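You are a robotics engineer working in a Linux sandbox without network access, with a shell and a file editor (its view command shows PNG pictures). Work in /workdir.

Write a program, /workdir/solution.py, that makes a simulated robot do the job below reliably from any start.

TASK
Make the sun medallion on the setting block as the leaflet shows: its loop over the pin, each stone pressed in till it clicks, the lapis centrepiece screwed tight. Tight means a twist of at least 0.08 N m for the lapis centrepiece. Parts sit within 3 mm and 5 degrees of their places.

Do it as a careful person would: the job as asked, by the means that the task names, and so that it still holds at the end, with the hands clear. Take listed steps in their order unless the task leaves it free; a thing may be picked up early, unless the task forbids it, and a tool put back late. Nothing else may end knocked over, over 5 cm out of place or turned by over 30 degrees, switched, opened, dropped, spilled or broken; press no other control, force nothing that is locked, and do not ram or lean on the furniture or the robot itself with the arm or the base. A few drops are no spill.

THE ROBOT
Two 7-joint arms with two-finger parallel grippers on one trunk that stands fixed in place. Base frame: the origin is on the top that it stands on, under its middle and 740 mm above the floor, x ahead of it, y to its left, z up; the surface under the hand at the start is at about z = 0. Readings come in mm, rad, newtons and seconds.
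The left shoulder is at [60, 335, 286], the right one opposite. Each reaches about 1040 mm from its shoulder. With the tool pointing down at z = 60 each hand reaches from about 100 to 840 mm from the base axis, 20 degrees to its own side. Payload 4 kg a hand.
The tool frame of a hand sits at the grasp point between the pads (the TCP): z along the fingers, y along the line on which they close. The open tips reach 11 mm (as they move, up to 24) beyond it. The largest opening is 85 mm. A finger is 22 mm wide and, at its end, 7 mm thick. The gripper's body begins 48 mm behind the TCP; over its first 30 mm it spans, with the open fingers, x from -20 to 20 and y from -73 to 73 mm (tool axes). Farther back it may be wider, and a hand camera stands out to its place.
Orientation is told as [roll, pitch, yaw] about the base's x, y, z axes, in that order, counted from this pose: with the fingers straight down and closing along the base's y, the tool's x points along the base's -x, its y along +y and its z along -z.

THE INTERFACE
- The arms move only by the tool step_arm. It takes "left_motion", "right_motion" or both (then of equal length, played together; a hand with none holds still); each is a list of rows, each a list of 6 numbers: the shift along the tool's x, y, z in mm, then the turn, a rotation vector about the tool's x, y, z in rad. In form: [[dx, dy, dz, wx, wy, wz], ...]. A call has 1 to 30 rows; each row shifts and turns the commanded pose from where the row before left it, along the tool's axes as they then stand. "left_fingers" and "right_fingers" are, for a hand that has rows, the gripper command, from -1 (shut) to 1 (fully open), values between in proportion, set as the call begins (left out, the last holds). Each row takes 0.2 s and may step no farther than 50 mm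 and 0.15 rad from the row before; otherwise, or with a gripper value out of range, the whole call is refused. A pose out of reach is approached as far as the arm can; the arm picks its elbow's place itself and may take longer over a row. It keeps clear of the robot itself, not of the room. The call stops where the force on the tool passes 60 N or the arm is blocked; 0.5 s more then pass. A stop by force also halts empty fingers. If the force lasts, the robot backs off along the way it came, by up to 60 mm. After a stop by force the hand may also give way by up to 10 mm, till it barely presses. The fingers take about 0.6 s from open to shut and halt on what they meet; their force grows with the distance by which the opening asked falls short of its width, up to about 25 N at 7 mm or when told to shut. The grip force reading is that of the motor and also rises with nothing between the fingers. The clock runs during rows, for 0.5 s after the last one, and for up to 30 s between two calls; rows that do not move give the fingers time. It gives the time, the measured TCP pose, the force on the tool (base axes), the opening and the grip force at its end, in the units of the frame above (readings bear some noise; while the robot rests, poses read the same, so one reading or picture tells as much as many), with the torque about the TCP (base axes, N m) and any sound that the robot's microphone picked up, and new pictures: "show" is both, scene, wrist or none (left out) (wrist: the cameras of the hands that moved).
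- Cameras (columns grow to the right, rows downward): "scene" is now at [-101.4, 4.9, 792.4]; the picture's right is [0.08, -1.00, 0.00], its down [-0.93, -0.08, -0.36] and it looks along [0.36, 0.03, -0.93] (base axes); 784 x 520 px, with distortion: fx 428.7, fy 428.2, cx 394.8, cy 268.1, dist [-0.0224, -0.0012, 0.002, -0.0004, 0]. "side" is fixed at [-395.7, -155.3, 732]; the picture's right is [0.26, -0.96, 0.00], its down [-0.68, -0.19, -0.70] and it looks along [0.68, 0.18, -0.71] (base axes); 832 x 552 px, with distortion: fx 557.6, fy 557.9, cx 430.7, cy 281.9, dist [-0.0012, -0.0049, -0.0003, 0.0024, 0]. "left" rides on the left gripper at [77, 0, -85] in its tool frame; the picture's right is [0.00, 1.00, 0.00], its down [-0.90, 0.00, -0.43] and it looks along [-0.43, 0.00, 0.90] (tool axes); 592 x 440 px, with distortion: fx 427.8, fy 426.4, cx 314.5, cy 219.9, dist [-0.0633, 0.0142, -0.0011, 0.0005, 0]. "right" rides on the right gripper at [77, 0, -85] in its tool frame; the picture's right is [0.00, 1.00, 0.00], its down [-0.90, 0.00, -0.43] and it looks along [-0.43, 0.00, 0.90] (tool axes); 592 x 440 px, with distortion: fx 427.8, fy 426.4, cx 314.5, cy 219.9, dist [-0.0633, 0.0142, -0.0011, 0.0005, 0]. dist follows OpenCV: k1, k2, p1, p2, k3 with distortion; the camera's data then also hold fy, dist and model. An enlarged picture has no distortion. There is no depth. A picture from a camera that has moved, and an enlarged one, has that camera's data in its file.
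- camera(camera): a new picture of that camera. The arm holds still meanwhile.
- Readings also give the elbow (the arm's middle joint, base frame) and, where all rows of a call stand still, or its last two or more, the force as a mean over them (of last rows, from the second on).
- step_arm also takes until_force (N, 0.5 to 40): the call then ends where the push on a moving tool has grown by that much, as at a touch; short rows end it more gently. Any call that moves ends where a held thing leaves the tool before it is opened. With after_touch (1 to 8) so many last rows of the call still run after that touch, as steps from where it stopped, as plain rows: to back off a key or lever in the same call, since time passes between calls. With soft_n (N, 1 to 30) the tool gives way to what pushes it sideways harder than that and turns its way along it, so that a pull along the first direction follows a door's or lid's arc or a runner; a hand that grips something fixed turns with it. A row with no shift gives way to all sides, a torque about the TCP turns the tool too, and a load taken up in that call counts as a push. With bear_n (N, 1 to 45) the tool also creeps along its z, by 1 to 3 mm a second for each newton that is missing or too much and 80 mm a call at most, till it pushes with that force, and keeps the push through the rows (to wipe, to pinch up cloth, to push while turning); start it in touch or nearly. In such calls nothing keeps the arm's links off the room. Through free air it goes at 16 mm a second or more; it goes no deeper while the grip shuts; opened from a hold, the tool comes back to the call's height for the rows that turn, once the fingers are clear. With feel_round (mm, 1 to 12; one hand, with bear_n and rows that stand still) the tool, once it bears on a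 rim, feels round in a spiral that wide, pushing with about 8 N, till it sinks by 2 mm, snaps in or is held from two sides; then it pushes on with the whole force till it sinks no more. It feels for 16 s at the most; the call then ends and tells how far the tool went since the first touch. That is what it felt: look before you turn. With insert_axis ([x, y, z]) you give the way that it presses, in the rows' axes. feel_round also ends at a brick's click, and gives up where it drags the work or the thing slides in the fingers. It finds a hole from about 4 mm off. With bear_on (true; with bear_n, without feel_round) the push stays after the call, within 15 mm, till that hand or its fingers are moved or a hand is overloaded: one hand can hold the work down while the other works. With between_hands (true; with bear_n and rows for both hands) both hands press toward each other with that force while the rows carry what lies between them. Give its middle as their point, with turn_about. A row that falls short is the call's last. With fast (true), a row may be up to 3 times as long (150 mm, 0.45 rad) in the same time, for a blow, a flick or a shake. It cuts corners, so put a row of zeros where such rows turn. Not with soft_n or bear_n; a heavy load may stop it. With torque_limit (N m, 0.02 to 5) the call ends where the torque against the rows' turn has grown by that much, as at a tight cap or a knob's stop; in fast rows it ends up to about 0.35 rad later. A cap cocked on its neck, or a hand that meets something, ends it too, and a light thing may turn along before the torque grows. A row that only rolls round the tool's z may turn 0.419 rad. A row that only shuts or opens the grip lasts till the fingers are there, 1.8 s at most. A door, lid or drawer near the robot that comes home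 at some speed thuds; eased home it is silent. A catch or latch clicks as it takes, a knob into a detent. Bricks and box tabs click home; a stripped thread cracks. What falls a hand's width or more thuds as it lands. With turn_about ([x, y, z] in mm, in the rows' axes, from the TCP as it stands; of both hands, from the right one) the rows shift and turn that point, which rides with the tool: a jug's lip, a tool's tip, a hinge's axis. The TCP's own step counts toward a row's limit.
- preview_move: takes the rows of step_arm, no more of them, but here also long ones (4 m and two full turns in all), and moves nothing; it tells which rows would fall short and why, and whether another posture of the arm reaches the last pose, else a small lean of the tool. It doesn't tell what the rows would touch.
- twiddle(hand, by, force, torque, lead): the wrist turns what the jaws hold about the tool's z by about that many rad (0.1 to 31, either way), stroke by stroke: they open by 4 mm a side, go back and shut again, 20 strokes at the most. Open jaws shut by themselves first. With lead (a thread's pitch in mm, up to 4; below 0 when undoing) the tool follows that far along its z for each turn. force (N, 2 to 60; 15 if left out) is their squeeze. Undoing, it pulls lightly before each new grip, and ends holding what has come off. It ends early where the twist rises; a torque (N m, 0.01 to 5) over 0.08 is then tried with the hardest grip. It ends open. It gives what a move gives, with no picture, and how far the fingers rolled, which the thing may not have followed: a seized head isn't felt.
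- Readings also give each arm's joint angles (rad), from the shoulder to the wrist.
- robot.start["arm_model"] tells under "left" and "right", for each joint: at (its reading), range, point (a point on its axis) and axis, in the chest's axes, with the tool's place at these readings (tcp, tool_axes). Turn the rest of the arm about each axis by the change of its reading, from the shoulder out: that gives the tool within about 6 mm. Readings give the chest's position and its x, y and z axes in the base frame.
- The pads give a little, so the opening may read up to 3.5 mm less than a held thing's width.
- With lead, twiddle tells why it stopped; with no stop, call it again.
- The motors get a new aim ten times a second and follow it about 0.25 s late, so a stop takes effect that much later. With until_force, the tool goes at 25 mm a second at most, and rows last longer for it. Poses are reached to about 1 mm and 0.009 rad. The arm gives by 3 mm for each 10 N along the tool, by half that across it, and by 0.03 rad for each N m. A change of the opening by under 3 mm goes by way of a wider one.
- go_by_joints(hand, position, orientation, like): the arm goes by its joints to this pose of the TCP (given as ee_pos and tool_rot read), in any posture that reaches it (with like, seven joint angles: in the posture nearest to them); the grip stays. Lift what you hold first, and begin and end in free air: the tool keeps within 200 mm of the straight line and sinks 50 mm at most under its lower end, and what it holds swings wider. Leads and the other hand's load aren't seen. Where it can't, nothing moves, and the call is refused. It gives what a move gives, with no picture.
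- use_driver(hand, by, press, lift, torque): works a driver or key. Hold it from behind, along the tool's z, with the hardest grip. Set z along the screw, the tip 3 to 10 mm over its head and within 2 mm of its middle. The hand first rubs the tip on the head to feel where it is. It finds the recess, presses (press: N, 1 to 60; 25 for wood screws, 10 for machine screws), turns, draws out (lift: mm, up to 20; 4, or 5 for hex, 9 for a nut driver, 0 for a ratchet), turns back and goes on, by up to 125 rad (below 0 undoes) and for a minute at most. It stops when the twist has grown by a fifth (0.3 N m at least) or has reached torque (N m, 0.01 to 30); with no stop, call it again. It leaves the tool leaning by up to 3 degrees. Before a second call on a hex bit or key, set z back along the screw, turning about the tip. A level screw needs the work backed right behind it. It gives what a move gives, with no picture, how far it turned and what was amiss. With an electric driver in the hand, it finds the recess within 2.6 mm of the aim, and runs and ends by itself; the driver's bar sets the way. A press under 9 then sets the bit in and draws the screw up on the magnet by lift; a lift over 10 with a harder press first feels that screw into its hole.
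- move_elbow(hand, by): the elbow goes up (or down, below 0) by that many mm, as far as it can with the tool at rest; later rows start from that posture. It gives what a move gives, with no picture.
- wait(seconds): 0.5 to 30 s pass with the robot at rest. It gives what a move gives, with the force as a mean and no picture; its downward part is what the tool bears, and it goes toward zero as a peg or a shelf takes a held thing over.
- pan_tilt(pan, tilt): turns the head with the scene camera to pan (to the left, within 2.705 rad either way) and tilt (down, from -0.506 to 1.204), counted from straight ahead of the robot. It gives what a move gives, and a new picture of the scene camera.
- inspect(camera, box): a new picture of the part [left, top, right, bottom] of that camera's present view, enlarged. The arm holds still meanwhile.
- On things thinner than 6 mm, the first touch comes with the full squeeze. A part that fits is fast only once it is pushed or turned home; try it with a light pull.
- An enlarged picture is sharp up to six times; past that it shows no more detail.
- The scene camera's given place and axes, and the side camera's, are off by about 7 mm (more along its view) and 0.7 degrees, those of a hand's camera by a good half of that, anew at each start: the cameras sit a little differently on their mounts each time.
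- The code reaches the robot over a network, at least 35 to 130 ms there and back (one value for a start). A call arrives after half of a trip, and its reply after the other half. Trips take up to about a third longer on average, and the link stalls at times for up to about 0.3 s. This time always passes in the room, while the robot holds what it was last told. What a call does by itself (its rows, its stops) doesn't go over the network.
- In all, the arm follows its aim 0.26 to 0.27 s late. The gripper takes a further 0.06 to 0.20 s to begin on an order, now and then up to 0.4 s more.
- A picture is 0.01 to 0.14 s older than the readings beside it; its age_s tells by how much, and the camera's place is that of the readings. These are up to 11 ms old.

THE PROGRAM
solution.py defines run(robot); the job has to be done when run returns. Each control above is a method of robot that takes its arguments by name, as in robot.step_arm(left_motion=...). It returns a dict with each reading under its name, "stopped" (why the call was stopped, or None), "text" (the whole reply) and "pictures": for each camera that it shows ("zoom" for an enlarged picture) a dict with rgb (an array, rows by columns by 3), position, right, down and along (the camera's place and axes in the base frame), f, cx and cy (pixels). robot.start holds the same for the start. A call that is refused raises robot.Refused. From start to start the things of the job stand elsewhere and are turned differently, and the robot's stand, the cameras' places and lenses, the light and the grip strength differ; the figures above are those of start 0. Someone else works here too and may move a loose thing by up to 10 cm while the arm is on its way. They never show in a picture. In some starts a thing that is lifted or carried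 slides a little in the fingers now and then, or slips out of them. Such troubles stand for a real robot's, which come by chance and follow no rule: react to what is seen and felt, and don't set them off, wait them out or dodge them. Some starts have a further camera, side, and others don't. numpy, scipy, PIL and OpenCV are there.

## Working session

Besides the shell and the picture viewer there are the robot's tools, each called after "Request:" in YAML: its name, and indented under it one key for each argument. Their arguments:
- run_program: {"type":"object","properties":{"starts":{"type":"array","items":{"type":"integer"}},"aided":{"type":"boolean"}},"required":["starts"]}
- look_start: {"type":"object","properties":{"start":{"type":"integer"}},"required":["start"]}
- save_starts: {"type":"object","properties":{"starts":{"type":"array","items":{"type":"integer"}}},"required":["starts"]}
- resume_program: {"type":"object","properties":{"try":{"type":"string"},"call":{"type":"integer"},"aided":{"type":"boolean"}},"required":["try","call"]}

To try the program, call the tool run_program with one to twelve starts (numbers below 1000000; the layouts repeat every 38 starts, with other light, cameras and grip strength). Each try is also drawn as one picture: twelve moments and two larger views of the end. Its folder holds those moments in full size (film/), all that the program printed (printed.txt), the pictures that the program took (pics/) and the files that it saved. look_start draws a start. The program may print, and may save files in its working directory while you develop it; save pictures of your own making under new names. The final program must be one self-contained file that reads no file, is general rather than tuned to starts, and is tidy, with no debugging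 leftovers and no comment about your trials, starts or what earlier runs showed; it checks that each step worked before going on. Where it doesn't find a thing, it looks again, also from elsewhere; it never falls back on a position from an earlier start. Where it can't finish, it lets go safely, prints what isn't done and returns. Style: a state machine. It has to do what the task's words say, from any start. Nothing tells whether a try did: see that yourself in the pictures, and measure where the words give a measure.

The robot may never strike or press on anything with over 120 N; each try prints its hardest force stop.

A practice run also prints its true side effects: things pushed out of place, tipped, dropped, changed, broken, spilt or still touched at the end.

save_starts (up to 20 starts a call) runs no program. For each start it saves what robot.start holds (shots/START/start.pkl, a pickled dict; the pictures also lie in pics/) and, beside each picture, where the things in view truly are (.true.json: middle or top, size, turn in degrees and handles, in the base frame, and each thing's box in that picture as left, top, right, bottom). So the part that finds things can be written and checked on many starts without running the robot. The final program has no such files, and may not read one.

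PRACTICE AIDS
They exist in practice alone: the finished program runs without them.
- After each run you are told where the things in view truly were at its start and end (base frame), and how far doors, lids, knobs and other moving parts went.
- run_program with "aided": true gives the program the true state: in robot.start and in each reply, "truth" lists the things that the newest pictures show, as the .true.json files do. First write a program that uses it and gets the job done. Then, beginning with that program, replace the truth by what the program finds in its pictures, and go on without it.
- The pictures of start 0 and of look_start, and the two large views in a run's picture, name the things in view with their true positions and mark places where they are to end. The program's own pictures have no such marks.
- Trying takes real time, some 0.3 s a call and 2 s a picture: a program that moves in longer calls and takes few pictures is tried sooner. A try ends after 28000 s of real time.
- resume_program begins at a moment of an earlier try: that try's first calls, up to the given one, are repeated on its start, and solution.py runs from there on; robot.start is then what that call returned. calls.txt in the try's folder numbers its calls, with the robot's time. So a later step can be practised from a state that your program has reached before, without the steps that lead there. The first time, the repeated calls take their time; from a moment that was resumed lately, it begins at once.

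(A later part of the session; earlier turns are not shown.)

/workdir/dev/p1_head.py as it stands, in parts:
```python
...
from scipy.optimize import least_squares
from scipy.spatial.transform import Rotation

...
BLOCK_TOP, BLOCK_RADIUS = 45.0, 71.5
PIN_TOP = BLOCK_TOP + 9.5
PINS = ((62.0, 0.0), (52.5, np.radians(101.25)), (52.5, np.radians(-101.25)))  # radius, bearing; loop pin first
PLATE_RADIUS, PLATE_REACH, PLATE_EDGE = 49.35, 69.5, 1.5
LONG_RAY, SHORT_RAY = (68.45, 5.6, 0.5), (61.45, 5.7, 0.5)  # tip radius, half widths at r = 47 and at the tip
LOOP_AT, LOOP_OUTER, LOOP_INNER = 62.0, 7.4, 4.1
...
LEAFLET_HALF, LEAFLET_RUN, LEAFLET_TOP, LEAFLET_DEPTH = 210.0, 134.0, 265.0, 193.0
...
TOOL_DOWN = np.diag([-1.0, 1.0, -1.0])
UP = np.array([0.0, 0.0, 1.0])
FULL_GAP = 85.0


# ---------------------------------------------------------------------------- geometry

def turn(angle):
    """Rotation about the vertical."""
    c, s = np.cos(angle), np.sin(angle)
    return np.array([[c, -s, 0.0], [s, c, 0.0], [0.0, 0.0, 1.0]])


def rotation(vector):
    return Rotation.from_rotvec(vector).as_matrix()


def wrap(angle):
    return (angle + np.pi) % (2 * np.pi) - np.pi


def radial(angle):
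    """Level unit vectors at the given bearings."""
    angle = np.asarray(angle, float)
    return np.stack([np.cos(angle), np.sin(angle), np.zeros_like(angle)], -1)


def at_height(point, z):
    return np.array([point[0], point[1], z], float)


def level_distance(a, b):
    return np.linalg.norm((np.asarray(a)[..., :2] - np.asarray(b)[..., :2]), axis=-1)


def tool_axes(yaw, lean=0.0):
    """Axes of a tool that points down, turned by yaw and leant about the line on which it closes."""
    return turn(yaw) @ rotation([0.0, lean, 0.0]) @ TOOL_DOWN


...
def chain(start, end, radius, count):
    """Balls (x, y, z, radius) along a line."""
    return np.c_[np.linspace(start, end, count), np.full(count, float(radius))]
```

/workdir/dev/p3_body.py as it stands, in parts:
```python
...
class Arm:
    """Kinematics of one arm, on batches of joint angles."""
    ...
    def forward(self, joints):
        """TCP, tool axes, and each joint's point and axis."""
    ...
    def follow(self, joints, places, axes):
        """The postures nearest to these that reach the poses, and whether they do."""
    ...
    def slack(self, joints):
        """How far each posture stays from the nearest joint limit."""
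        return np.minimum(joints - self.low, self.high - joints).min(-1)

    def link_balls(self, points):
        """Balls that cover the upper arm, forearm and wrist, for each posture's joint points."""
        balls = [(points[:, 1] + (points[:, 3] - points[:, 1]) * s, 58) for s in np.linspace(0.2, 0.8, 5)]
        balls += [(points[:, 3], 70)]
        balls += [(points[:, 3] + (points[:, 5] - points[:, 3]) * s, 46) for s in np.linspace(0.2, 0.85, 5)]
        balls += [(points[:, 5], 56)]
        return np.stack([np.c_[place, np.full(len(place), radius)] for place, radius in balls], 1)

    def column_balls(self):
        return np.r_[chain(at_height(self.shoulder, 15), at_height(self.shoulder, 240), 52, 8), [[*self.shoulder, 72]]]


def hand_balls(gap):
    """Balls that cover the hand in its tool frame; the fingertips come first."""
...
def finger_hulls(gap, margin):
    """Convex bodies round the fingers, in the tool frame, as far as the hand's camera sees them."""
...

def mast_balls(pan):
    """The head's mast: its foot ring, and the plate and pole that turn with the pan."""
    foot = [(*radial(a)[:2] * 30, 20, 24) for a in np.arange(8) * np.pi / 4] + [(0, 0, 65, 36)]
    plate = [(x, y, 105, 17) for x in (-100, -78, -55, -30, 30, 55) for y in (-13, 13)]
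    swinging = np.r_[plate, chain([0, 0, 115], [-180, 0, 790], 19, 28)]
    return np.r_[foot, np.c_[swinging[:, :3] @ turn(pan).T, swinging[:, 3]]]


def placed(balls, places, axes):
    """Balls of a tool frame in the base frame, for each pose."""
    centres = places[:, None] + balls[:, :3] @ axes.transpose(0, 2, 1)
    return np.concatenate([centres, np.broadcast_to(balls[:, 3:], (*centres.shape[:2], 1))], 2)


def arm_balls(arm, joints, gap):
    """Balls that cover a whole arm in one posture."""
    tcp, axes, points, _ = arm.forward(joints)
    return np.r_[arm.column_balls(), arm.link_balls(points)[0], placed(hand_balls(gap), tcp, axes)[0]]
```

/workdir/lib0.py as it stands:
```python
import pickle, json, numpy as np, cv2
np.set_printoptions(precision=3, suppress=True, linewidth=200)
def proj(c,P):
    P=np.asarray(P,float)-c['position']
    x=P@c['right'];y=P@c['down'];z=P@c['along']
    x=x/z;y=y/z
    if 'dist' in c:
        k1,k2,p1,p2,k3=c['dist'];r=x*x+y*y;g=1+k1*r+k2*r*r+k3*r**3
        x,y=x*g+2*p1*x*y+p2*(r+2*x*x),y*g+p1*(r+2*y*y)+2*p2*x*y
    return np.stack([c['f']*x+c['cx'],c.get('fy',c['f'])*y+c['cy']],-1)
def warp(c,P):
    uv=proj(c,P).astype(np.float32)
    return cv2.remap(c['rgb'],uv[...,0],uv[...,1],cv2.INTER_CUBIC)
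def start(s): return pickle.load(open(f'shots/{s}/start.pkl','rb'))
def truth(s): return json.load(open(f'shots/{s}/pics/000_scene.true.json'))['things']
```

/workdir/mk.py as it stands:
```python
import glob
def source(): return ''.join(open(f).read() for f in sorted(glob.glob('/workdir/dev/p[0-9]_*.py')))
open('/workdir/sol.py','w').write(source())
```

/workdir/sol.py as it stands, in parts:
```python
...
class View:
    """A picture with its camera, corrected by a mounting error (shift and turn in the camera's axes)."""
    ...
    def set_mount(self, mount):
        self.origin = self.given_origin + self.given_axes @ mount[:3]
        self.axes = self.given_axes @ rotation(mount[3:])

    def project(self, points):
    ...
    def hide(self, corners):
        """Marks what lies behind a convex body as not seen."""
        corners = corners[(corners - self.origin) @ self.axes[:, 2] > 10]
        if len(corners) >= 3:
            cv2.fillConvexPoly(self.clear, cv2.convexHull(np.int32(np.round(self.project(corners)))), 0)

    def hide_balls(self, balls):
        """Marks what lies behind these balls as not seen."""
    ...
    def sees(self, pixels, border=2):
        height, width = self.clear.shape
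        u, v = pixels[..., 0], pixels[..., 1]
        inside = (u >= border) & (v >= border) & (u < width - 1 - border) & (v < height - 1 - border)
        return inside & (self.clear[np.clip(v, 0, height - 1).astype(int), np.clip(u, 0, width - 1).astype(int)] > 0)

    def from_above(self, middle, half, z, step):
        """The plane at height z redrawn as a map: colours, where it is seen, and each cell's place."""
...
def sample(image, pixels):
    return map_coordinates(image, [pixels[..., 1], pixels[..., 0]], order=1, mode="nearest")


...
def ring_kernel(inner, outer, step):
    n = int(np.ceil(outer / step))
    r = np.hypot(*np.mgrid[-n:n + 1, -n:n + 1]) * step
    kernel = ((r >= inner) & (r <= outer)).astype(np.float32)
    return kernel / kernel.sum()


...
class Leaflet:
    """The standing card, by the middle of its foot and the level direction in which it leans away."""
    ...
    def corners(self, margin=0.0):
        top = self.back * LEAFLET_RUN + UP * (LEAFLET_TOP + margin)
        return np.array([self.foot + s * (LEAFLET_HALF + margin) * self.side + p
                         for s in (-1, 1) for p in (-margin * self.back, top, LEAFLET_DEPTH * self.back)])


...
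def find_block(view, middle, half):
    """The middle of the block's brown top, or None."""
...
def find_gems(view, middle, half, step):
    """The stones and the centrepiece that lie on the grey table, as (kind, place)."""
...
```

View /workdir/v/c.png

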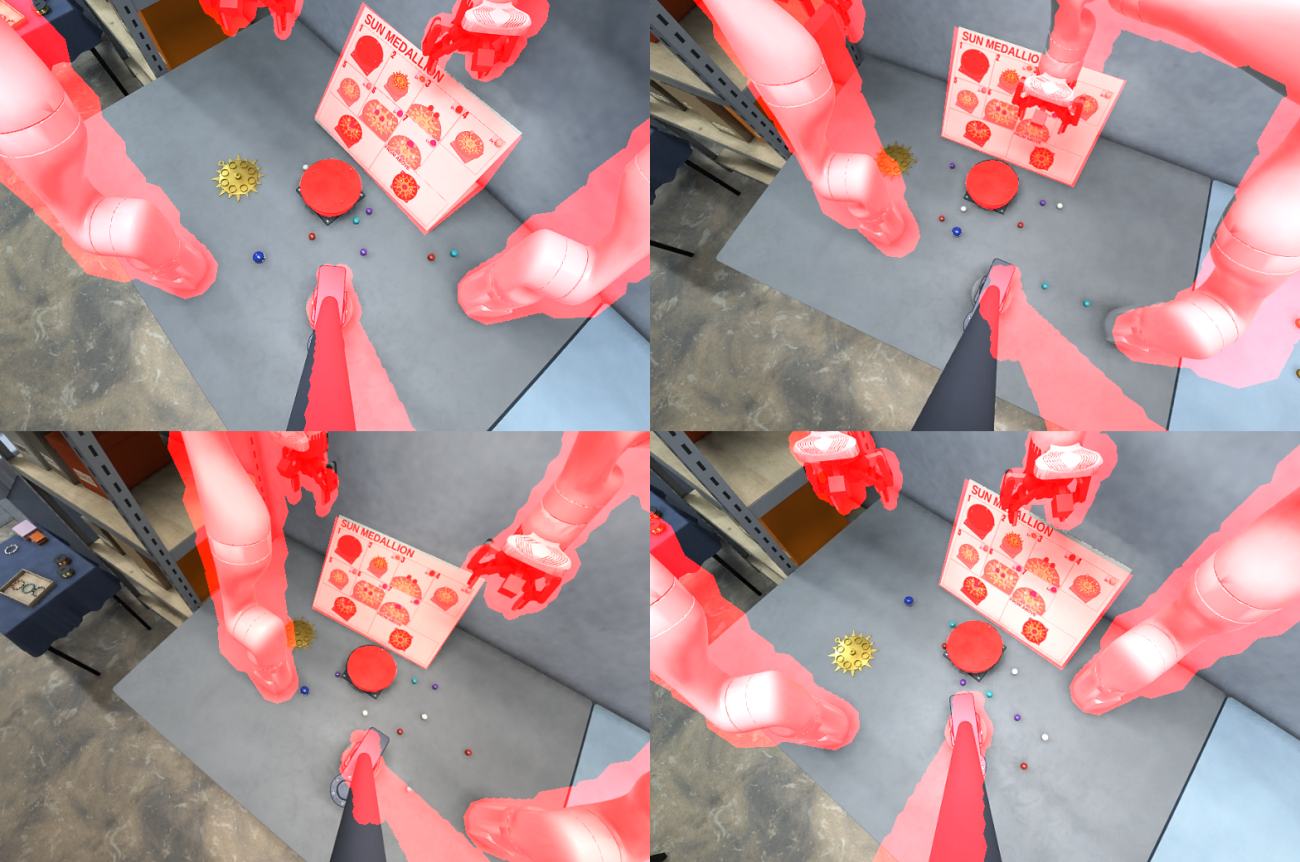

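```bash
cd /workdir; python3 - <<'E'
s=open('dev/p3_body.py').read()
a=s.index('def mast_balls');b=s.index('def placed')
s=s[:a]+'''MAST_BALLS = np.r_[[(*radial(a)[:2] * 28, 20, 24) for a in np.arange(8) * np.pi / 4], [(0, 0, 65, 34)],
                   [(x, y, 106, 16) for x in (-98, -78, -55, -30, 30, 55) for y in (-13, 13)],
                   chain([0, 0, 115], [-160, 0, 740], 18, 30), [(-150, 0, 790, 85)]]


'''+s[b:]
open('dev/p3_body.py','w').write(s)
E
cat > dev/p2a_fit.py <<'E'
E
rm dev/p2a_fit.py; mv dev/p3_body.py dev/p4_body.py
cat > dev/p3_fit.py <<'E'
# ---------------------------------------------------------------------------- measuring things closely

def match_edges(view, contrast, points, tangents, outward, reach, floor):
    """Looks across a body's outline, up to reach mm, for where the contrast image falls off.

    Gives which points found an edge and, for those, the edge's pixel and its outward normal.
    """
    pixels = view.project(points)
    along = view.project(points + 0.2 * tangents) - pixels
    normals = along[:, ::-1] * [1, -1] / (np.linalg.norm(along, axis=1, keepdims=True) + 1e-9)
    normals *= np.sign(((view.project(points + 0.2 * outward) - pixels) * normals).sum(1))[:, None]
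    width = max(3.0, reach * view.focal[0] / np.linalg.norm(points.mean(0) - view.origin))
    offsets = np.arange(-width - 2, width + 2.01, 0.5)
    fall = -np.gradient(sample(contrast, pixels[:, None] + normals[:, None] * offsets[:, None]), axis=1) * 2
    peak = fall[:, 4:-4].argmax(1) + 4
    height = fall[np.arange(len(fall)), peak]
    weights = np.clip(fall - 0.5 * height[:, None], 0, None) * (np.abs(offsets - offsets[peak, None]) < 2.6)
    edges = pixels + normals * ((weights * offsets).sum(1) / (weights.sum(1) + 1e-9))[:, None]
    found = (height > floor) & view.sees(pixels, 4) & view.sees(edges, 4)
    return found, edges[found], normals[found]


def edge_gaps(view, points, match):
    """How far, in pixels, the outline's points lie outside the edges that they were matched with."""
    found, edges, normals = match
    return ((view.project(points[found]) - edges) * normals).sum(1)


def settle(residuals, guess):
    return least_squares(residuals, guess, loss="soft_l1", f_scale=0.5, x_scale="jac", max_nfev=25).x


def plate_outline():
    """Points on the plate's rim in its own axes, and their outward normals."""
    points, normals = [], []
    for ray in range(1, 16):
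        tip, foot, end = SHORT_RAY if ray % 2 else LONG_RAY
        axes = turn(ray * np.pi / 8)
        for s in (-1, 1):
            normal = np.array([foot - end, s * (tip - 47), 0])
            for part in np.linspace(0.3, 0.8, 4 if ray % 2 else 7):
                points.append(axes @ [47 + (tip - 47) * part, s * (foot + (end - foot) * part), 0])
                normals.append(axes @ normal / np.linalg.norm(normal))
    between = radial([(ray + 0.5) * np.pi / 8 + nudge for ray in range(16) for nudge in (-0.03, 0, 0.03)])
    outer = radial(np.linspace(-2.3, 2.3, 16))
    return (np.r_[points, PLATE_RADIUS * between, [LOOP_AT, 0, 0] + LOOP_OUTER * outer],
            np.r_[normals, between, outer])


PLATE_RIM, PLATE_NORMALS = plate_outline()


def brass_contrast(view):
    rgb = view.rgb.astype(np.float32)
    return cv2.GaussianBlur(rgb[..., 1] - rgb[..., 2] + 1.5 * np.clip(rgb.mean(2) - 205, 0, None), (0, 0), 0.8)


def plate_rim(view, place, axes):
    """The plate's outline as this camera sees it: the lower edge on the near side, else the upper one."""
    points, outward = place + PLATE_RIM @ axes.T, PLATE_NORMALS @ axes.T
    far = ((view.origin - points) * outward).sum(1) < 0
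    return points + np.outer(far * PLATE_EDGE, axes[:, 2]), np.cross(axes[:, 2], outward), outward


def fit_plate(view, place, axes, free, reaches=(3.0, 1.5, 0.8, 0.6)):
    """Fits the plate's pose, lying flat or, if free, in all six ways.

    Gives place, axes and the part of the outline in view that fits.
    """
    contrast = brass_contrast(view)
    moves = np.eye(6) if free else np.eye(6)[[0, 1, 5]]

    def pose(x):
        change = x[:-1] @ moves
        return place + change[:3], rotation(change[3:]) @ axes

    for reach in reaches:
        rim = plate_rim(view, place, axes)
        match = match_edges(view, contrast, *rim, reach, 2.5)
        if match[0].sum() < 40:
            return place, axes, 0.0

        def residuals(x):
            return np.r_[edge_gaps(view, plate_rim(view, *pose(x))[0], match) + x[-1], x[-1]]

        x = settle(residuals, np.zeros(len(moves) + 1))
        gaps = residuals(x)[:-1]
        place, axes = pose(x)
    pixel = np.linalg.norm(place - view.origin) / view.focal[0]
    return place, axes, (np.abs(gaps) * pixel < 0.35).sum() / max(view.sees(view.project(rim[0]), 4).sum(), 60)


RIM_NORMALS = radial(np.arange(144) * np.pi / 72)


def block_rim(view, centre):
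    """The outline of the block's brown top as this camera sees it."""
    points = at_height(centre, BLOCK_TOP) + BLOCK_RADIUS * RIM_NORMALS
    near = ((view.origin - points) * RIM_NORMALS).sum(1) > 0
    return points - np.outer(near * 4.8, UP), np.cross(UP, RIM_NORMALS), RIM_NORMALS


def fit_mount(views, centre):
    """A hand camera's mounting error and the block's middle, from several views of the block's rim.

    Gives mount, middle and the smallest part of the rim that fits in any of the views.
    """
    contrasts = []
    for view in views:
        rgb = cv2.GaussianBlur(view.rgb.astype(np.float32), (0, 0), 1.0)
        contrasts.append(300 * (rgb[..., 0] - 0.5 * rgb[..., 1] - 0.5 * rgb[..., 2]) / (rgb.sum(2) + 60))
    spread = np.array([4, 4, 4, 0.007, 0.007, 0.007])

    def gaps(x):
        for view in views:
            view.set_mount(x[:6])
        return [edge_gaps(view, block_rim(view, x[6:8])[0], match) + x[8] for view, match in zip(views, matches)]

    x = np.r_[np.zeros(6), centre[:2], 0.0]
    for reach in (12, 5, 2, 1, 1):
        matches = [match_edges(view, contrast, *block_rim(view, x[6:8]), reach, 0.8)
                   for view, contrast in zip(views, contrasts)]
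        x = settle(lambda x: np.concatenate(gaps(x) + [x[:6] / spread, 3 * x[8:]]), x)
        fits = [(np.abs(gap) < 1.5).sum() / len(RIM_NORMALS) for gap in gaps(x)]
    return x[:6], at_height(x[6:8], BLOCK_TOP), min(fits)


def find_pins(views, centre):
    """The bearing of the block's loop pin, from the pins' bright tips, and how clearly it stands out."""
    step, half = 0.25, 70.0
    spots = []
    for view in views:
        colours, seen, _ = view.from_above(centre, half, PIN_TOP, step)
        light = np.log(colours[..., 2].astype(np.float32) + 20)
        lump = cv2.morphologyEx(light, cv2.MORPH_TOPHAT, np.uint8(ring_kernel(0, 3.0, step) > 0))
        spots.append(cv2.GaussianBlur(lump, (0, 0), 0.7 / step) * seen)
    spots = np.mean(np.sqrt(spots), 0) ** 2
    bearings = np.arange(1440) * np.pi / 720
    score = sum(np.sqrt(sample(spots, (radius * radial(bearings + offset)[:, :2] + half) / step)) for radius, offset in PINS)
    best = bearings[score.argmax()]
    rival = score[np.abs(wrap(bearings - best)) > 0.15].max()
    weights = np.clip(score - 0.9 * score.max(), 0, None) * (np.abs(wrap(bearings - best)) < 0.05)
    return wrap(best + (weights * wrap(bearings - best)).sum() / weights.sum()), score.max() / rival


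E
cat > dev/p5_plan.py <<'E'
# ---------------------------------------------------------------------------- the room

class Room:
    """What is known to stand on the table, and how near a set of balls comes to it."""

    def __init__(self):
        self.leaflet = None
        self.block = None        # middle of its top
        self.block_turn = None   # bearing of the loop pin
        self.plate = None        # (place, bearing of the loop) while it lies loose
        self.loose = []          # (kind, place) of the loose gems
        self.medallion = False   # whether the plate lies on the block

    def posts(self, leave_out):
        """Upright cylinders (x, y, radius, top) round the block and the loose things, but for one of these."""
        posts = [(*place[:2], *((14.5, 20) if kind == "lapis" else (8.5, 15))) for kind, place in self.loose]
        if self.plate is not None:
            posts += [(*self.plate[0][:2], PLATE_REACH, 7), (*self.plate[0][:2], 9, 20)]
        if leave_out is not None:
            posts = [post for post in posts if level_distance(post, leave_out) > 6]
        if self.block is not None:
            posts.append((*self.block[:2], BLOCK_RADIUS + 2, BLOCK_TOP))
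            if self.block_turn is None:
                posts.append((*self.block[:2], 82, 56))
            elif leave_out is None or level_distance(self.block, leave_out) > BLOCK_RADIUS:
                posts += [(*(self.block + radius * radial(self.block_turn + bearing))[:2], 3, 56) for radius, bearing in PINS]
                posts += [(*(self.block + 57 * radial(self.block_turn + (k + 0.5) * np.pi / 2))[:2], 22, 9) for k in range(4)]
                posts += [(*self.block[:2], 47, 66)] * self.medallion
        return np.array(posts, float).reshape(-1, 4)

    def clearance(self, balls, leave_out=None):
        """The least distance from each set of balls to the things, the leaflet and the wall behind it."""
        centres, radii = balls[..., :3], balls[..., 3]
        least = np.full(radii.shape, 500.0)
        for x, y, radius, top in self.posts(leave_out):
            out, over = level_distance(centres, [x, y]) - radius, centres[..., 2] - top
            least = np.minimum(least, np.where((out > 0) & (over > 0), np.hypot(out, over), np.maximum(out, over)))
        if self.leaflet is not None:
            local = centres - self.leaflet.foot
            back, beside = local @ self.leaflet.back, np.abs(local @ self.leaflet.side) - LEAFLET_HALF
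            face = (local[..., 2] * LEAFLET_RUN - back * LEAFLET_TOP) / np.hypot(LEAFLET_RUN, LEAFLET_TOP)
            card = np.maximum(np.maximum(face, beside - 6), local[..., 2] - LEAFLET_TOP - 6) - 4
            least = np.minimum(least, np.minimum(card, LEAFLET_DEPTH + 10 - back))
        return (least - radii).min(-1)

    def hide_in(self, view):
        """Marks the leaflet, the block and the mast in a view."""
        view.hide_balls(MAST_BALLS[:-1] + [0, 0, 0, 4])
        if self.leaflet is not None:
            view.hide(self.leaflet.corners(5))
        if self.block is not None:
            ring = radial(np.arange(24) * np.pi / 12)
            view.hide(np.r_[self.block + BLOCK_RADIUS * ring, at_height(self.block, 0) + 55 * ring])


def ball_gap(balls, others):
    """The least distance from each set of balls to the other balls."""
    squares = (balls[..., :3] ** 2).sum(-1)[..., None] + (others[:, :3] ** 2).sum(-1) - 2 * balls[..., :3] @ others[:, :3].T
    return (np.sqrt(np.maximum(squares, 0)) - others[:, 3] - balls[..., 3:]).min((-1, -2))


# ---------------------------------------------------------------------------- a hand

class Trouble(Exception):
    """A step went otherwise than planned."""


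class NoWay(Trouble):
    """The arm can't get to a pose."""


class Hand:
    """One arm with its gripper and camera."""

    def __init__(self, robot, name, room):
        self.robot, self.name, self.room = robot, name, room
        self.arm = Arm(robot.start, name)
        self.other = None
        self.mount, self.calibrated = np.zeros(6), False
        self.load = np.zeros((0, 4))   # balls round what it holds, in the tool frame
        self.parked = False
        self.read(robot.start)
        self.aim, self.aim_axes = self.place, self.axes

    def read(self, reply):
        self.place = np.array(reply[self.name + "_ee_pos"])
        self.axes = Rotation.from_euler("xyz", reply[self.name + "_tool_rot"]).as_matrix() @ TOOL_DOWN
        self.joints = np.array(reply[self.name + "_joint angles"])
        self.force = np.array(reply[self.name + "_force"])
        self.gap = reply[self.name + "_finger_gap"]
        self.stopped, self.said = reply["stopped"], reply["text"]

    def balls(self):
        return arm_balls(self.arm, self.joints, self.gap)

    def room_for(self, joints, gap=None, poses=None, leave_out=None, others=None):
        """The least clearance of the arm in each posture; poses, if given, are the exact ones of the tool."""
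        tcp, axes, points, _ = self.arm.forward(joints)
        if poses is not None:
            tcp, axes = poses
        shape = hand_balls(self.gap if gap is None else gap)
        hand, links = placed(np.r_[shape, self.load], tcp, axes), self.arm.link_balls(points)
        whole = np.concatenate([hand, links], 1)
        fixed = np.r_[MAST_BALLS, self.other.arm.column_balls() if others is None else others]
        above_table = hand[:, 16:len(shape), 2] - shape[16:, 3]
        beside_shelves = 610 - np.abs(links[:, :6, 1]) - links[:, :6, 3]
        return np.min([self.room.clearance(whole, leave_out), ball_gap(whole, fixed) - 4,
                       ball_gap(hand, self.arm.column_balls()) - 4, above_table.min(1), beside_shelves.min(1)], 0)

    def try_poses(self, places, axes, lifts, gap=None, leave_out=None):
        """Rates tool poses that are approached along the tool's z from the given distances, farthest first.

        Gives the postures at the first distance and the least clearance on the way; that is -inf if out of reach.
        """
        places, axes = np.atleast_2d(places), np.reshape(axes, (-1, 3, 3))
        first, good = self.arm.reach(places - lifts[0] * axes[:, :, 2], axes)
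        joints, least = first.copy(), np.full(len(places), 500.0)
        for lift in lifts:
            good &= self.arm.slack(joints) > 0.1
            if not good.any():
                break
            poses = places[good] - lift * axes[good, :, 2], axes[good]
            joints[good], reached = self.arm.follow(joints[good], *poses)
            room = self.room_for(joints[good], gap, poses, leave_out)
            least[good] = np.minimum(least[good], np.where(reached, room, -np.inf))
        good &= (self.arm.slack(joints) > 0.1) & (joints[:, 3] > 0.3)
        return first, np.where(good, least, -np.inf)

    def effort(self, joints):
        """A cost for going to these postures and working there."""
        return (np.abs(joints - self.joints).max(-1) + 4 * np.clip(0.45 - self.arm.slack(joints), 0, None)
                + np.abs(joints[..., 2] * np.sin(joints[..., 1])) + np.abs(joints[..., 4]))

    def postures_round(self, headings, out, height):
        """Postures with the tool upright, at these headings and this distance from the shoulder."""
        places = at_height(self.arm.shoulder, height) + out * radial(headings)
        return self.arm.reach(places, np.array([tool_axes(h + np.pi) for h in headings]))[0]

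    def rests(self):
        """Folded postures over the arm's own base, the usual one first."""
        return self.postures_round(-self.arm.side * np.array([0.25, 0.9, -0.5, 1.5, -1.2, 2.2, -2.0, 2.8]), 130, 440)

    def between(self, a, b):
        return np.linspace(a, b, int(np.abs((b - a) * [2, 2, 1, 2, 1, 1, 0.5]).max() / 0.05) + 3)

    def route(self, goal, others=None):
        """Postures that lead to the goal through free air, each joined to the last by a straight run of the joints."""
        ends = np.array([self.joints, goal])
        need = min(14.0, self.room_for(ends, others=others).min() - 2.5)

        def free(a, b):
            way = self.between(a, b)
            tcp = self.arm.forward(way)[0]
            return tcp[:, 2].min() > min(tcp[0, 2], tcp[-1, 2]) - 25 and self.room_for(way, others=others).min() > need

        if free(*ends):
            return [goal]
        tcp, axes, _, _ = self.arm.forward(ends)
        stops = [self.arm.follow(ends, tcp + shift, axes)[0] for shift in (60 * UP, 150 * UP, 260 * UP, -70 * axes[:, :, 2])]
        headings = -self.arm.side * np.linspace(-0.6, 2.9, 11)
        stops += [self.postures_round(headings, *shape) for shape in ((130, 440), (210, 260), (300, 180), (380, 330))]
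        stops = np.concatenate(stops)
        stops = np.concatenate([np.c_[stops[:, :6], np.full(len(stops), roll)] for roll in ends[:, 6]])
        stops = stops[(self.arm.slack(stops) > 0.05) & (self.room_for(stops, others=others) > need + 4)]
        nodes = np.r_[ends, stops]
        costs = np.abs(nodes[:, None] - nodes).max(-1) + 0.3 * np.abs(nodes[:, None] - nodes)[..., :6].sum(-1) + 0.4
        checked = set()
        for _ in range(400):
            before = dijkstra(costs, indices=1, return_predecessors=True)[1]
            if before[0] < 0:
                break
            path = [0]
            while path[-1] != 1:
                path.append(before[path[-1]])
            for a, b in zip(path, path[1:]):
                if (a, b) not in checked and not free(nodes[a], nodes[b]):
                    costs[a, b] = costs[b, a] = np.inf
                    break
                checked.add((a, b))
            else:
                return list(nodes[path[1:]])
        raise NoWay(f"the {self.name} arm finds no free way")

    def run_joints(self, joints, pose=None):
        place, axes = pose or [part[0] for part in self.arm.forward(joints)[:2]]
        angles = Rotation.from_matrix(axes @ TOOL_DOWN).as_euler("xyz")
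        try:
            self.read(self.robot.go_by_joints(hand=self.name, position=place.tolist(), orientation=angles.tolist(),
                                              like=joints.tolist()))
        except self.robot.Refused as refusal:
            raise NoWay(f"the {self.name} arm can't go there: {refusal}")
        self.aim, self.aim_axes = (self.place, self.axes) if self.stopped else (place, axes)
        if self.stopped:
            raise Trouble(f"the {self.name} arm was stopped: {self.stopped}")

    def park(self, clear_of=None):
        """Folds the arm away; with clear_of (balls), into a posture that leaves those free."""
        if self.parked and (clear_of is None or ball_gap(self.balls()[9:], clear_of) > 30):
            return
        rests = self.rests()
        rests = rests[self.room_for(rests, others=self.other.balls()) > 15]
        if clear_of is not None:
            gaps = [ball_gap(arm_balls(self.arm, rest, self.gap)[9:], clear_of) for rest in rests]
            rests = rests[np.argsort(-np.minimum(gaps, 45), kind="stable")]
        for rest in rests[:3]:
            rest[6] = np.clip(self.joints[6], -2.0, 2.0)
            try:
                for joints in self.route(rest, self.other.balls()):
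                    self.run_joints(joints)
            except NoWay:
                continue
            self.parked = True
            return
        raise NoWay(f"the {self.name} arm can't be folded away")

    def travel(self, place, axes, joints, reach_on=0.0):
        """Goes through free air to a pose, with the other arm out of the way, also of a further approach."""
        self.other.park()
        way = self.route(joints)
        last = self.arm.follow(joints, place + reach_on * axes[:, 2], axes)[0][0]
        swept = np.concatenate([np.linspace(a, b, 5) for a, b in zip([self.joints] + way, way + [last])])
        self.other.park(np.concatenate([arm_balls(self.arm, posture, self.gap)[9:] for posture in swept]))
        self.parked = False
        for stop in way[:-1]:
            self.run_joints(stop)
        self.run_joints(joints, (place, axes))

    def rows_to(self, place, axes, step):
        spin = Rotation.from_matrix(self.aim_axes.T @ axes).as_rotvec()
        count = min(28, int(max(np.linalg.norm(place - self.aim) / step, np.linalg.norm(spin) / 0.08)) + 1)
        return [[*((self.aim_axes @ rotation(spin * i / count)).T @ (place - self.aim) / count).tolist(),
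                 *(spin / count).tolist()] for i in range(count)]

    def step(self, rows, gap=None, **options):
        if gap is not None:
            options[self.name + "_fingers"] = float(np.clip(2 * gap / FULL_GAP - 1, -1, 1))
        self.read(self.robot.step_arm(**{self.name + "_motion": rows}, **options))

    def move(self, place, axes=None, step=20.0, rest=0, **options):
        """Goes straight to a pose; tells whether it got there without being stopped."""
        axes = self.aim_axes if axes is None else axes
        way = place - self.aim
        self.step(self.rows_to(place, axes, step) + [[0.0] * 6] * rest, **options)
        if self.stopped and "row's line" in self.stopped:
            self.aim, self.aim_axes = self.aim + way * ((self.place - self.aim) @ way) / (way @ way + 1e-9), axes
        elif self.stopped or np.linalg.norm(self.place - place) > 6 or np.abs(self.axes - axes).max() > 0.04:
            self.aim, self.aim_axes = self.place, self.axes
            return False
        else:
            self.aim, self.aim_axes = place, axes
        return not self.stopped

    def set_gap(self, gap):
        """Opens or shuts the fingers and waits for them."""
        self.step([[0.0] * 6] * 6, gap)

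    def look(self, at=None, radius=None):
        """A picture from the hand's camera; with at and radius, enlarged round that point."""
        if at is None:
            picture = self.robot.camera(camera=self.name)["pictures"][self.name]
        else:
            picture = self.robot.inspect(camera=self.name, box=self.box_round(at, radius))["pictures"]["zoom"]
        view = View(picture, self.mount)
        for hull in finger_hulls(self.gap, 1.0 if self.calibrated else 6.0):
            view.hide(self.place + hull @ self.axes.T)
        return view

    def camera_for(self, place, axes):
        """The view, without its picture, that the camera would have with the tool at this pose."""
        picture = self.robot.start["pictures"][self.name]
        turned = axes @ CAMERA_AXES
        return View(dict(picture, position=place + axes @ CAMERA_AT, right=turned[:, 0], down=turned[:, 1],
                         along=turned[:, 2]), self.mount)

    def box_round(self, at, radius):
        view = self.camera_for(self.place, self.axes)
        size = np.array(view.rgb.shape[1::-1], float)
        half = size / size[1] * min(radius * view.focal[0] / np.linalg.norm(at - view.origin), size[1] / 2)
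        middle = np.clip(view.project(at), half, size - half)
        return [int(round(edge)) for edge in np.r_[middle - half, middle + half]]


E
python3 - <<'E'
s=open('/workdir/dev/p1_head.py').read()
s=s.replace("from scipy.spatial","from scipy.sparse.csgraph import dijkstra\nfrom scipy.spatial")
s=s.replace("FULL_GAP = 85.0\n","FULL_GAP = 85.0\nCAMERA_AT = np.array([77.0, 0.0, -85.0])  # a hand's camera in its tool frame, and its right, down and along\nCAMERA_AXES = np.array([[0.0, 1.0, 0.0], [-0.902, 0.0, -0.432], [-0.432, 0.0, 0.902]]).T\n")
open('/workdir/dev/p1_head.py','w').write(s)
E
cat > t11.py <<'E'
import mk,time
from sol import *
from lib0 import start,truth
np.set_printoptions(precision=1,suppress=True,linewidth=200)
class Fake:
    class Refused(Exception): pass
    def __init__(s,d): s.start=d;s.st=dict(d);s.log=[]
    def go_by_joints(s,hand,position,orientation,like):
        s.log.append((hand,np.array(s.st[hand+'_joint angles']),np.array(like)))
        s.st=dict(s.st);s.st[hand+'_ee_pos']=position;s.st[hand+'_tool_rot']=orientation;s.st[hand+'_joint angles']=like;return s.st
def setup(s):
    d=start(s);T=truth(s);r=Fake(d);room=Room()
    tl=T[-1];f=np.radians(tl['yaw']+90);room.leaflet=Leaflet(np.array(tl['centre'])-radial(f)*96.5,f)
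    v=View(d['pictures']['scene']);B=find_block(v,np.array([300,0.]),420)
    G=find_gems(v,np.array([200,0.]),560,1.5);off=[]
    for t in T[1:-1]:
        off+=[p[:2]-t['centre'][:2] for k,p in G if t['name'].startswith(k) and level_distance(p,t['centre'])<45]
    room.block=at_height(B[:2]-np.median(off,0),45);room.block_turn=f
    room.loose=[(t['name'].split()[0],at_height(t['centre'],0)) for t in T[1:-1]]
    room.plate=(at_height(T[0]['centre'],0),np.radians(T[0]['yaw']+90))
    L,R=Hand(r,'left',room),Hand(r,'right',room);L.other,R.other=R,L
    return r,room,L,R
if __name__=='__main__':
  for s in range(40):
    r,room,L,R=setup(s);t0=time.time()
    c0=[h.room_for(h.joints,others=h.other.balls())[0] for h in(L,R)]
    out=''
    for h in(R,L):
        n=len(r.log)
        try: h.park()
        except Trouble as e: out+=str(e)
        W=np.concatenate([h.between(a,b) for _,a,b in r.log[n:]]);tcp,_,P,_=h.arm.forward(W)
        out+=f" {h.name} legs {len(r.log)-n} zmin {tcp[:,2].min()-tcp[0,2]:.0f} |y| tcp {abs(tcp[0,1]):.0f}>{abs(tcp[:,1]).max():.0f} elb {abs(P[0,3,1]):.0f}>{abs(P[:,3,1]).max():.0f}"
    P=np.array([p for k,p in room.loose])
    dl=[(room.leaflet.foot-p)@room.leaflet.back for p in P if abs((p-room.leaflet.foot)@room.leaflet.side)<230]
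    print(s,np.array(c0),out,f"| blk {room.block[:2]} leaf {(room.leaflet.foot-room.block)@room.leaflet.back:.0f} gem-blk {level_distance(P,room.block).min():.0f} gem-leaf {min(dl):.0f} gg {np.sort(level_distance(P[:,None],P),1)[:,1].min():.0f} pl-blk {level_distance(room.plate[0],room.block):.0f} {time.time()-t0:.1f}s")
E
python3 t11.py
```

```text
0 [202.6   5.7]  right legs 1 zmin 0 |y| tcp 196>298 elb 386>410 left legs 1 zmin 0 |y| tcp 172>298 elb 337>411 | blk [282.1  19.6] leaf 108 gem-blk 94 gem-leaf 71 gg 40 pl-blk 239 0.0s
1 [169.5 169.5]  right legs 1 zmin 0 |y| tcp 120>298 elb 321>411 left legs 1 zmin 0 |y| tcp 178>298 elb 363>410 | blk [431.7  68. ] leaf 86 gem-blk 122 gem-leaf 87 gg 81 pl-blk 317 0.0s
2 [ 53.8 181.1]  right legs 1 zmin 0 |y| tcp 93>298 elb 300>410 left legs 2 zmin 0 |y| tcp 229>316 elb 486>522 | blk [430.8  65.1] leaf 110 gem-blk 98 gem-leaf 190 gg 43 pl-blk 250 0.1s
3 [186.1  34.7]  right legs 1 zmin 0 |y| tcp 160>298 elb 352>411 left legs 1 zmin 0 |y| tcp 197>298 elb 354>410 | blk [316.  -13.4] leaf 107 gem-blk 115 gem-leaf 37 gg 82 pl-blk 286 0.0s
4 [115.4  46.7]  right legs 1 zmin 0 |y| tcp 68>298 elb 278>410 left legs 1 zmin 0 |y| tcp 228>298 elb 383>411 | blk [284.4  65. ] leaf 108 gem-blk 103 gem-leaf 36 gg 48 pl-blk 322 0.0s
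5 [167.1 120.8]  right legs 1 zmin -1 |y| tcp 220>298 elb 419>419 left legs 1 zmin 0 |y| tcp 150>298 elb 319>410 | blk [383.2  13.5] leaf 106 gem-blk 105 gem-leaf 114 gg 61 pl-blk 251 0.0s
6 [157.9 103.7]  right legs 1 zmin 0 |y| tcp 44>298 elb 187>411 left legs 1 zmin 0 |y| tcp 566>566 elb 365>410 | blk [283.7 112.6] leaf 106 gem-blk 104 gem-leaf 80 gg 49 pl-blk 309 0.0s
7 [218.3 105.4]  right legs 1 zmin 0 |y| tcp 233>298 elb 435>435 left legs 1 zmin 0 |y| tcp 104>298 elb 315>411 | blk [433.4 -35.2] leaf 115 gem-blk 94 gem-leaf 107 gg 54 pl-blk 246 0.0s
8 [-23.9  41.7]  right legs 1 zmin 0 |y| tcp 99>298 elb 305>410 left legs 2 zmin 0 |y| tcp 336>367 elb 564>566 | blk [284.5 163.5] leaf 99 gem-blk 87 gem-leaf 42 gg 55 pl-blk 141 0.1s
9 [ 20.8 214.4]  right legs 1 zmin 0 |y| tcp 78>298 elb 278>410 left legs 1 zmin -0 |y| tcp 322>322 elb 519>519 | blk [431.7  61.8] leaf 110 gem-blk 118 gem-leaf 104 gg 48 pl-blk 151 0.0s
10 [197.1 127.4]  right legs 1 zmin -1 |y| tcp 201>298 elb 413>413 left legs 1 zmin 0 |y| tcp 203>298 elb 343>411 | blk [435.8  64.1] leaf 104 gem-blk 85 gem-leaf 86 gg 54 pl-blk 235 0.0s
11 [176.6 179.1]  right legs 1 zmin 0 |y| tcp 162>298 elb 355>411 left legs 1 zmin 0 |y| tcp 167>298 elb 363>410 | blk [435.9  65.2] leaf 107 gem-blk 87 gem-leaf 30 gg 55 pl-blk 300 0.0s
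12 [-44.4 132.2]  right legs 1 zmin 0 |y| tcp 23>298 elb 248>411 left legs 2 zmin 0 |y| tcp 390>401 elb 584>584 | blk [282.4  64.4] leaf 92 gem-blk 105 gem-leaf 90 gg 68 pl-blk 263 0.1s
13 [224.7  63.2]  right legs 1 zmin -2 |y| tcp 294>298 elb 477>477 left legs 1 zmin 0 |y| tcp 74>298 elb 297>410 | blk [383.3  13.1] leaf 118 gem-blk 83 gem-leaf 34 gg 50 pl-blk 233 0.0s
14 [138.4 138.4]  right legs 1 zmin 0 |y| tcp 151>298 elb 341>410 left legs 1 zmin 0 |y| tcp 138>298 elb 333>410 | blk [432.   61.6] leaf 100 gem-blk 86 gem-leaf 64 gg 58 pl-blk 148 0.0s
15 [ 97.  123.6]  right legs 1 zmin -0 |y| tcp 205>298 elb 416>416 left legs 1 zmin -2 |y| tcp 200>298 elb 443>443 | blk [383.9 -85.7] leaf 111 gem-blk 91 gem-leaf 46 gg 47 pl-blk 246 0.0s
16 [58.4 58.4]  right legs 1 zmin 0 |y| tcp 24>298 elb 213>410 left legs 1 zmin 0 |y| tcp 394>394 elb 123>411 | blk [332.8 165.7] leaf 84 gem-blk 114 gem-leaf 42 gg 50 pl-blk 247 0.0s
17 [ 48.7 114.2]  right legs 1 zmin 0 |y| tcp 36>298 elb 254>410 left legs 1 zmin 0 |y| tcp 460>460 elb 333>411 | blk [236.7 111.6] leaf 103 gem-blk 100 gem-leaf 57 gg 62 pl-blk 265 0.0s
18 [154.1  84. ]  right legs 1 zmin 0 |y| tcp 235>298 elb 432>432 left legs 1 zmin 0 |y| tcp 157>298 elb 386>410 | blk [385.   12.8] leaf 96 gem-blk 103 gem-leaf 110 gg 49 pl-blk 243 0.0s
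19 [117.4  79.3]  right legs 1 zmin 0 |y| tcp 276>298 elb 437>437 left legs 1 zmin 0 |y| tcp 122>298 elb 320>411 | blk [334.2 -36.8] leaf 114 gem-blk 79 gem-leaf 43 gg 52 pl-blk 243 0.0s
20 [135.8 147. ]  right legs 1 zmin 0 |y| tcp 52>298 elb 191>410 left legs 1 zmin 0 |y| tcp 489>489 elb 340>410 | blk [284.1 163.3] leaf 94 gem-blk 96 gem-leaf 47 gg 62 pl-blk 298 0.0s
21 [-7.9 24.1]  right legs 1 zmin 0 |y| tcp 193>298 elb 367>410 left legs 1 zmin 0 |y| tcp 162>298 elb 386>410 | blk [182.4  15.9] leaf 101 gem-blk 101 gem-leaf 65 gg 46 pl-blk 194 0.0s
22 [187.  141.9]  right legs 1 zmin 0 |y| tcp 208>298 elb 398>411 left legs 1 zmin 0 |y| tcp 143>298 elb 337>410 | blk [431.6 -31.8] leaf 88 gem-blk 92 gem-leaf 66 gg 58 pl-blk 250 0.0s
23 [207.4 133.9]  right legs 1 zmin 0 |y| tcp 223>298 elb 406>410 left legs 1 zmin 0 |y| tcp 129>298 elb 315>411 | blk [436.8 -34.5] leaf 102 gem-blk 111 gem-leaf 48 gg 57 pl-blk 279 0.0s
24 [128.1 191.5]  right legs 1 zmin 0 |y| tcp 49>298 elb 191>411 left legs 1 zmin 0 |y| tcp 629>629 elb 412>412 | blk [335.  214.7] leaf 111 gem-blk 101 gem-leaf 77 gg 53 pl-blk 247 0.0s
25 [208.2  15.2]  right legs 1 zmin 0 |y| tcp 139>298 elb 333>411 left legs 1 zmin 0 |y| tcp 223>298 elb 331>410 | blk [318.7 -15.2] leaf 105 gem-blk 84 gem-leaf 30 gg 81 pl-blk 255 0.0s
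26 [177.8  29.3]  right legs 2 zmin 0 |y| tcp 274>298 elb 511>524 left legs 1 zmin 0 |y| tcp 157>298 elb 362>410 | blk [431.6 -35. ] leaf 114 gem-blk 86 gem-leaf 30 gg 44 pl-blk 313 0.1s
27 [-53.7 192. ]  right legs 1 zmin 0 |y| tcp 26>298 elb 210>410 left legs 1 zmin 0 |y| tcp 380>393 elb 594>596 | blk [333.6 114.3] leaf 110 gem-blk 82 gem-leaf 58 gg 47 pl-blk 242 0.0s
28 [220.   59.8]  right legs 1 zmin -1 |y| tcp 270>298 elb 480>480 left legs 1 zmin 0 |y| tcp 116>298 elb 319>411 | blk [433.3 -33.3] leaf 81 gem-blk 100 gem-leaf 73 gg 46 pl-blk 313 0.0s
29 [181.3 116.6]  right legs 1 zmin 0 |y| tcp 3>298 elb 230>411 left legs 1 zmin 0 |y| tcp 488>488 elb 289>410 | blk [281.   19.9] leaf 106 gem-blk 91 gem-leaf 80 gg 60 pl-blk 294 0.0s
30 [178.9  81.9]  right legs 1 zmin -0 |y| tcp 274>298 elb 458>458 left legs 1 zmin 0 |y| tcp 147>298 elb 338>410 | blk [435.   63.1] leaf 89 gem-blk 86 gem-leaf 28 gg 45 pl-blk 257 0.0s
31 [178.2 178.2]  right legs 1 zmin 0 |y| tcp 129>298 elb 330>411 left legs 1 zmin 0 |y| tcp 199>298 elb 338>410 | blk [430.   61.9] leaf 111 gem-blk 85 gem-leaf 84 gg 38 pl-blk 146 0.0s
32 [221.2  70.1]  right legs 1 zmin 0 |y| tcp 270>298 elb 470>470 left legs 1 zmin 0 |y| tcp 79>298 elb 294>411 | blk [380.6 -84.2] leaf 97 gem-blk 82 gem-leaf 139 gg 45 pl-blk 284 0.0s
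33 [182.6  42.1]  right legs 1 zmin -2 |y| tcp 294>298 elb 498>498 left legs 1 zmin 0 |y| tcp 157>298 elb 357>411 | blk [430.8 -36.2] leaf 108 gem-blk 110 gem-leaf 117 gg 43 pl-blk 207 0.0s
34 [23.3 54.2]  right legs 1 zmin 0 |y| tcp 125>298 elb 335>411 left legs 1 zmin 0 |y| tcp 287>298 elb 484>484 | blk [283.3 164.8] leaf 91 gem-blk 80 gem-leaf 50 gg 36 pl-blk 211 0.0s
35 [181.  62.]  right legs 1 zmin 0 |y| tcp 184>298 elb 337>411 left legs 1 zmin 0 |y| tcp 150>298 elb 348>410 | blk [211.1 -47.5] leaf 106 gem-blk 82 gem-leaf 79 gg 68 pl-blk 328 0.0s
36 [202.9 133.6]  right legs 1 zmin 0 |y| tcp 476>476 elb 288>410 left legs 1 zmin 0 |y| tcp 55>298 elb 250>411 | blk [433.4 -35.9] leaf 87 gem-blk 106 gem-leaf 56 gg 54 pl-blk 288 0.0s
37 [ 72.6 101.1]  right legs 1 zmin 0 |y| tcp 55>298 elb 257>411 left legs 1 zmin 0 |y| tcp 376>376 elb 282>411 | blk [333.3 165.1] leaf 115 gem-blk 89 gem-leaf 86 gg 41 pl-blk 170 0.0s
38 [110.5   5.2]  right legs 1 zmin 0 |y| tcp 140>298 elb 339>410 left legs 1 zmin -1 |y| tcp 201>298 elb 430>430 | blk [281.2  20.1] leaf 109 gem-blk 94 gem-leaf 71 gg 40 pl-blk 238 0.0s
39 [166.2 166.2]  right legs 1 zmin 0 |y| tcp 113>298 elb 321>411 left legs 1 zmin 0 |y| tcp 194>298 elb 359>410 | blk [430.   60.1] leaf 88 gem-blk 122 gem-leaf 87 gg 81 pl-blk 324 0.0s
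```

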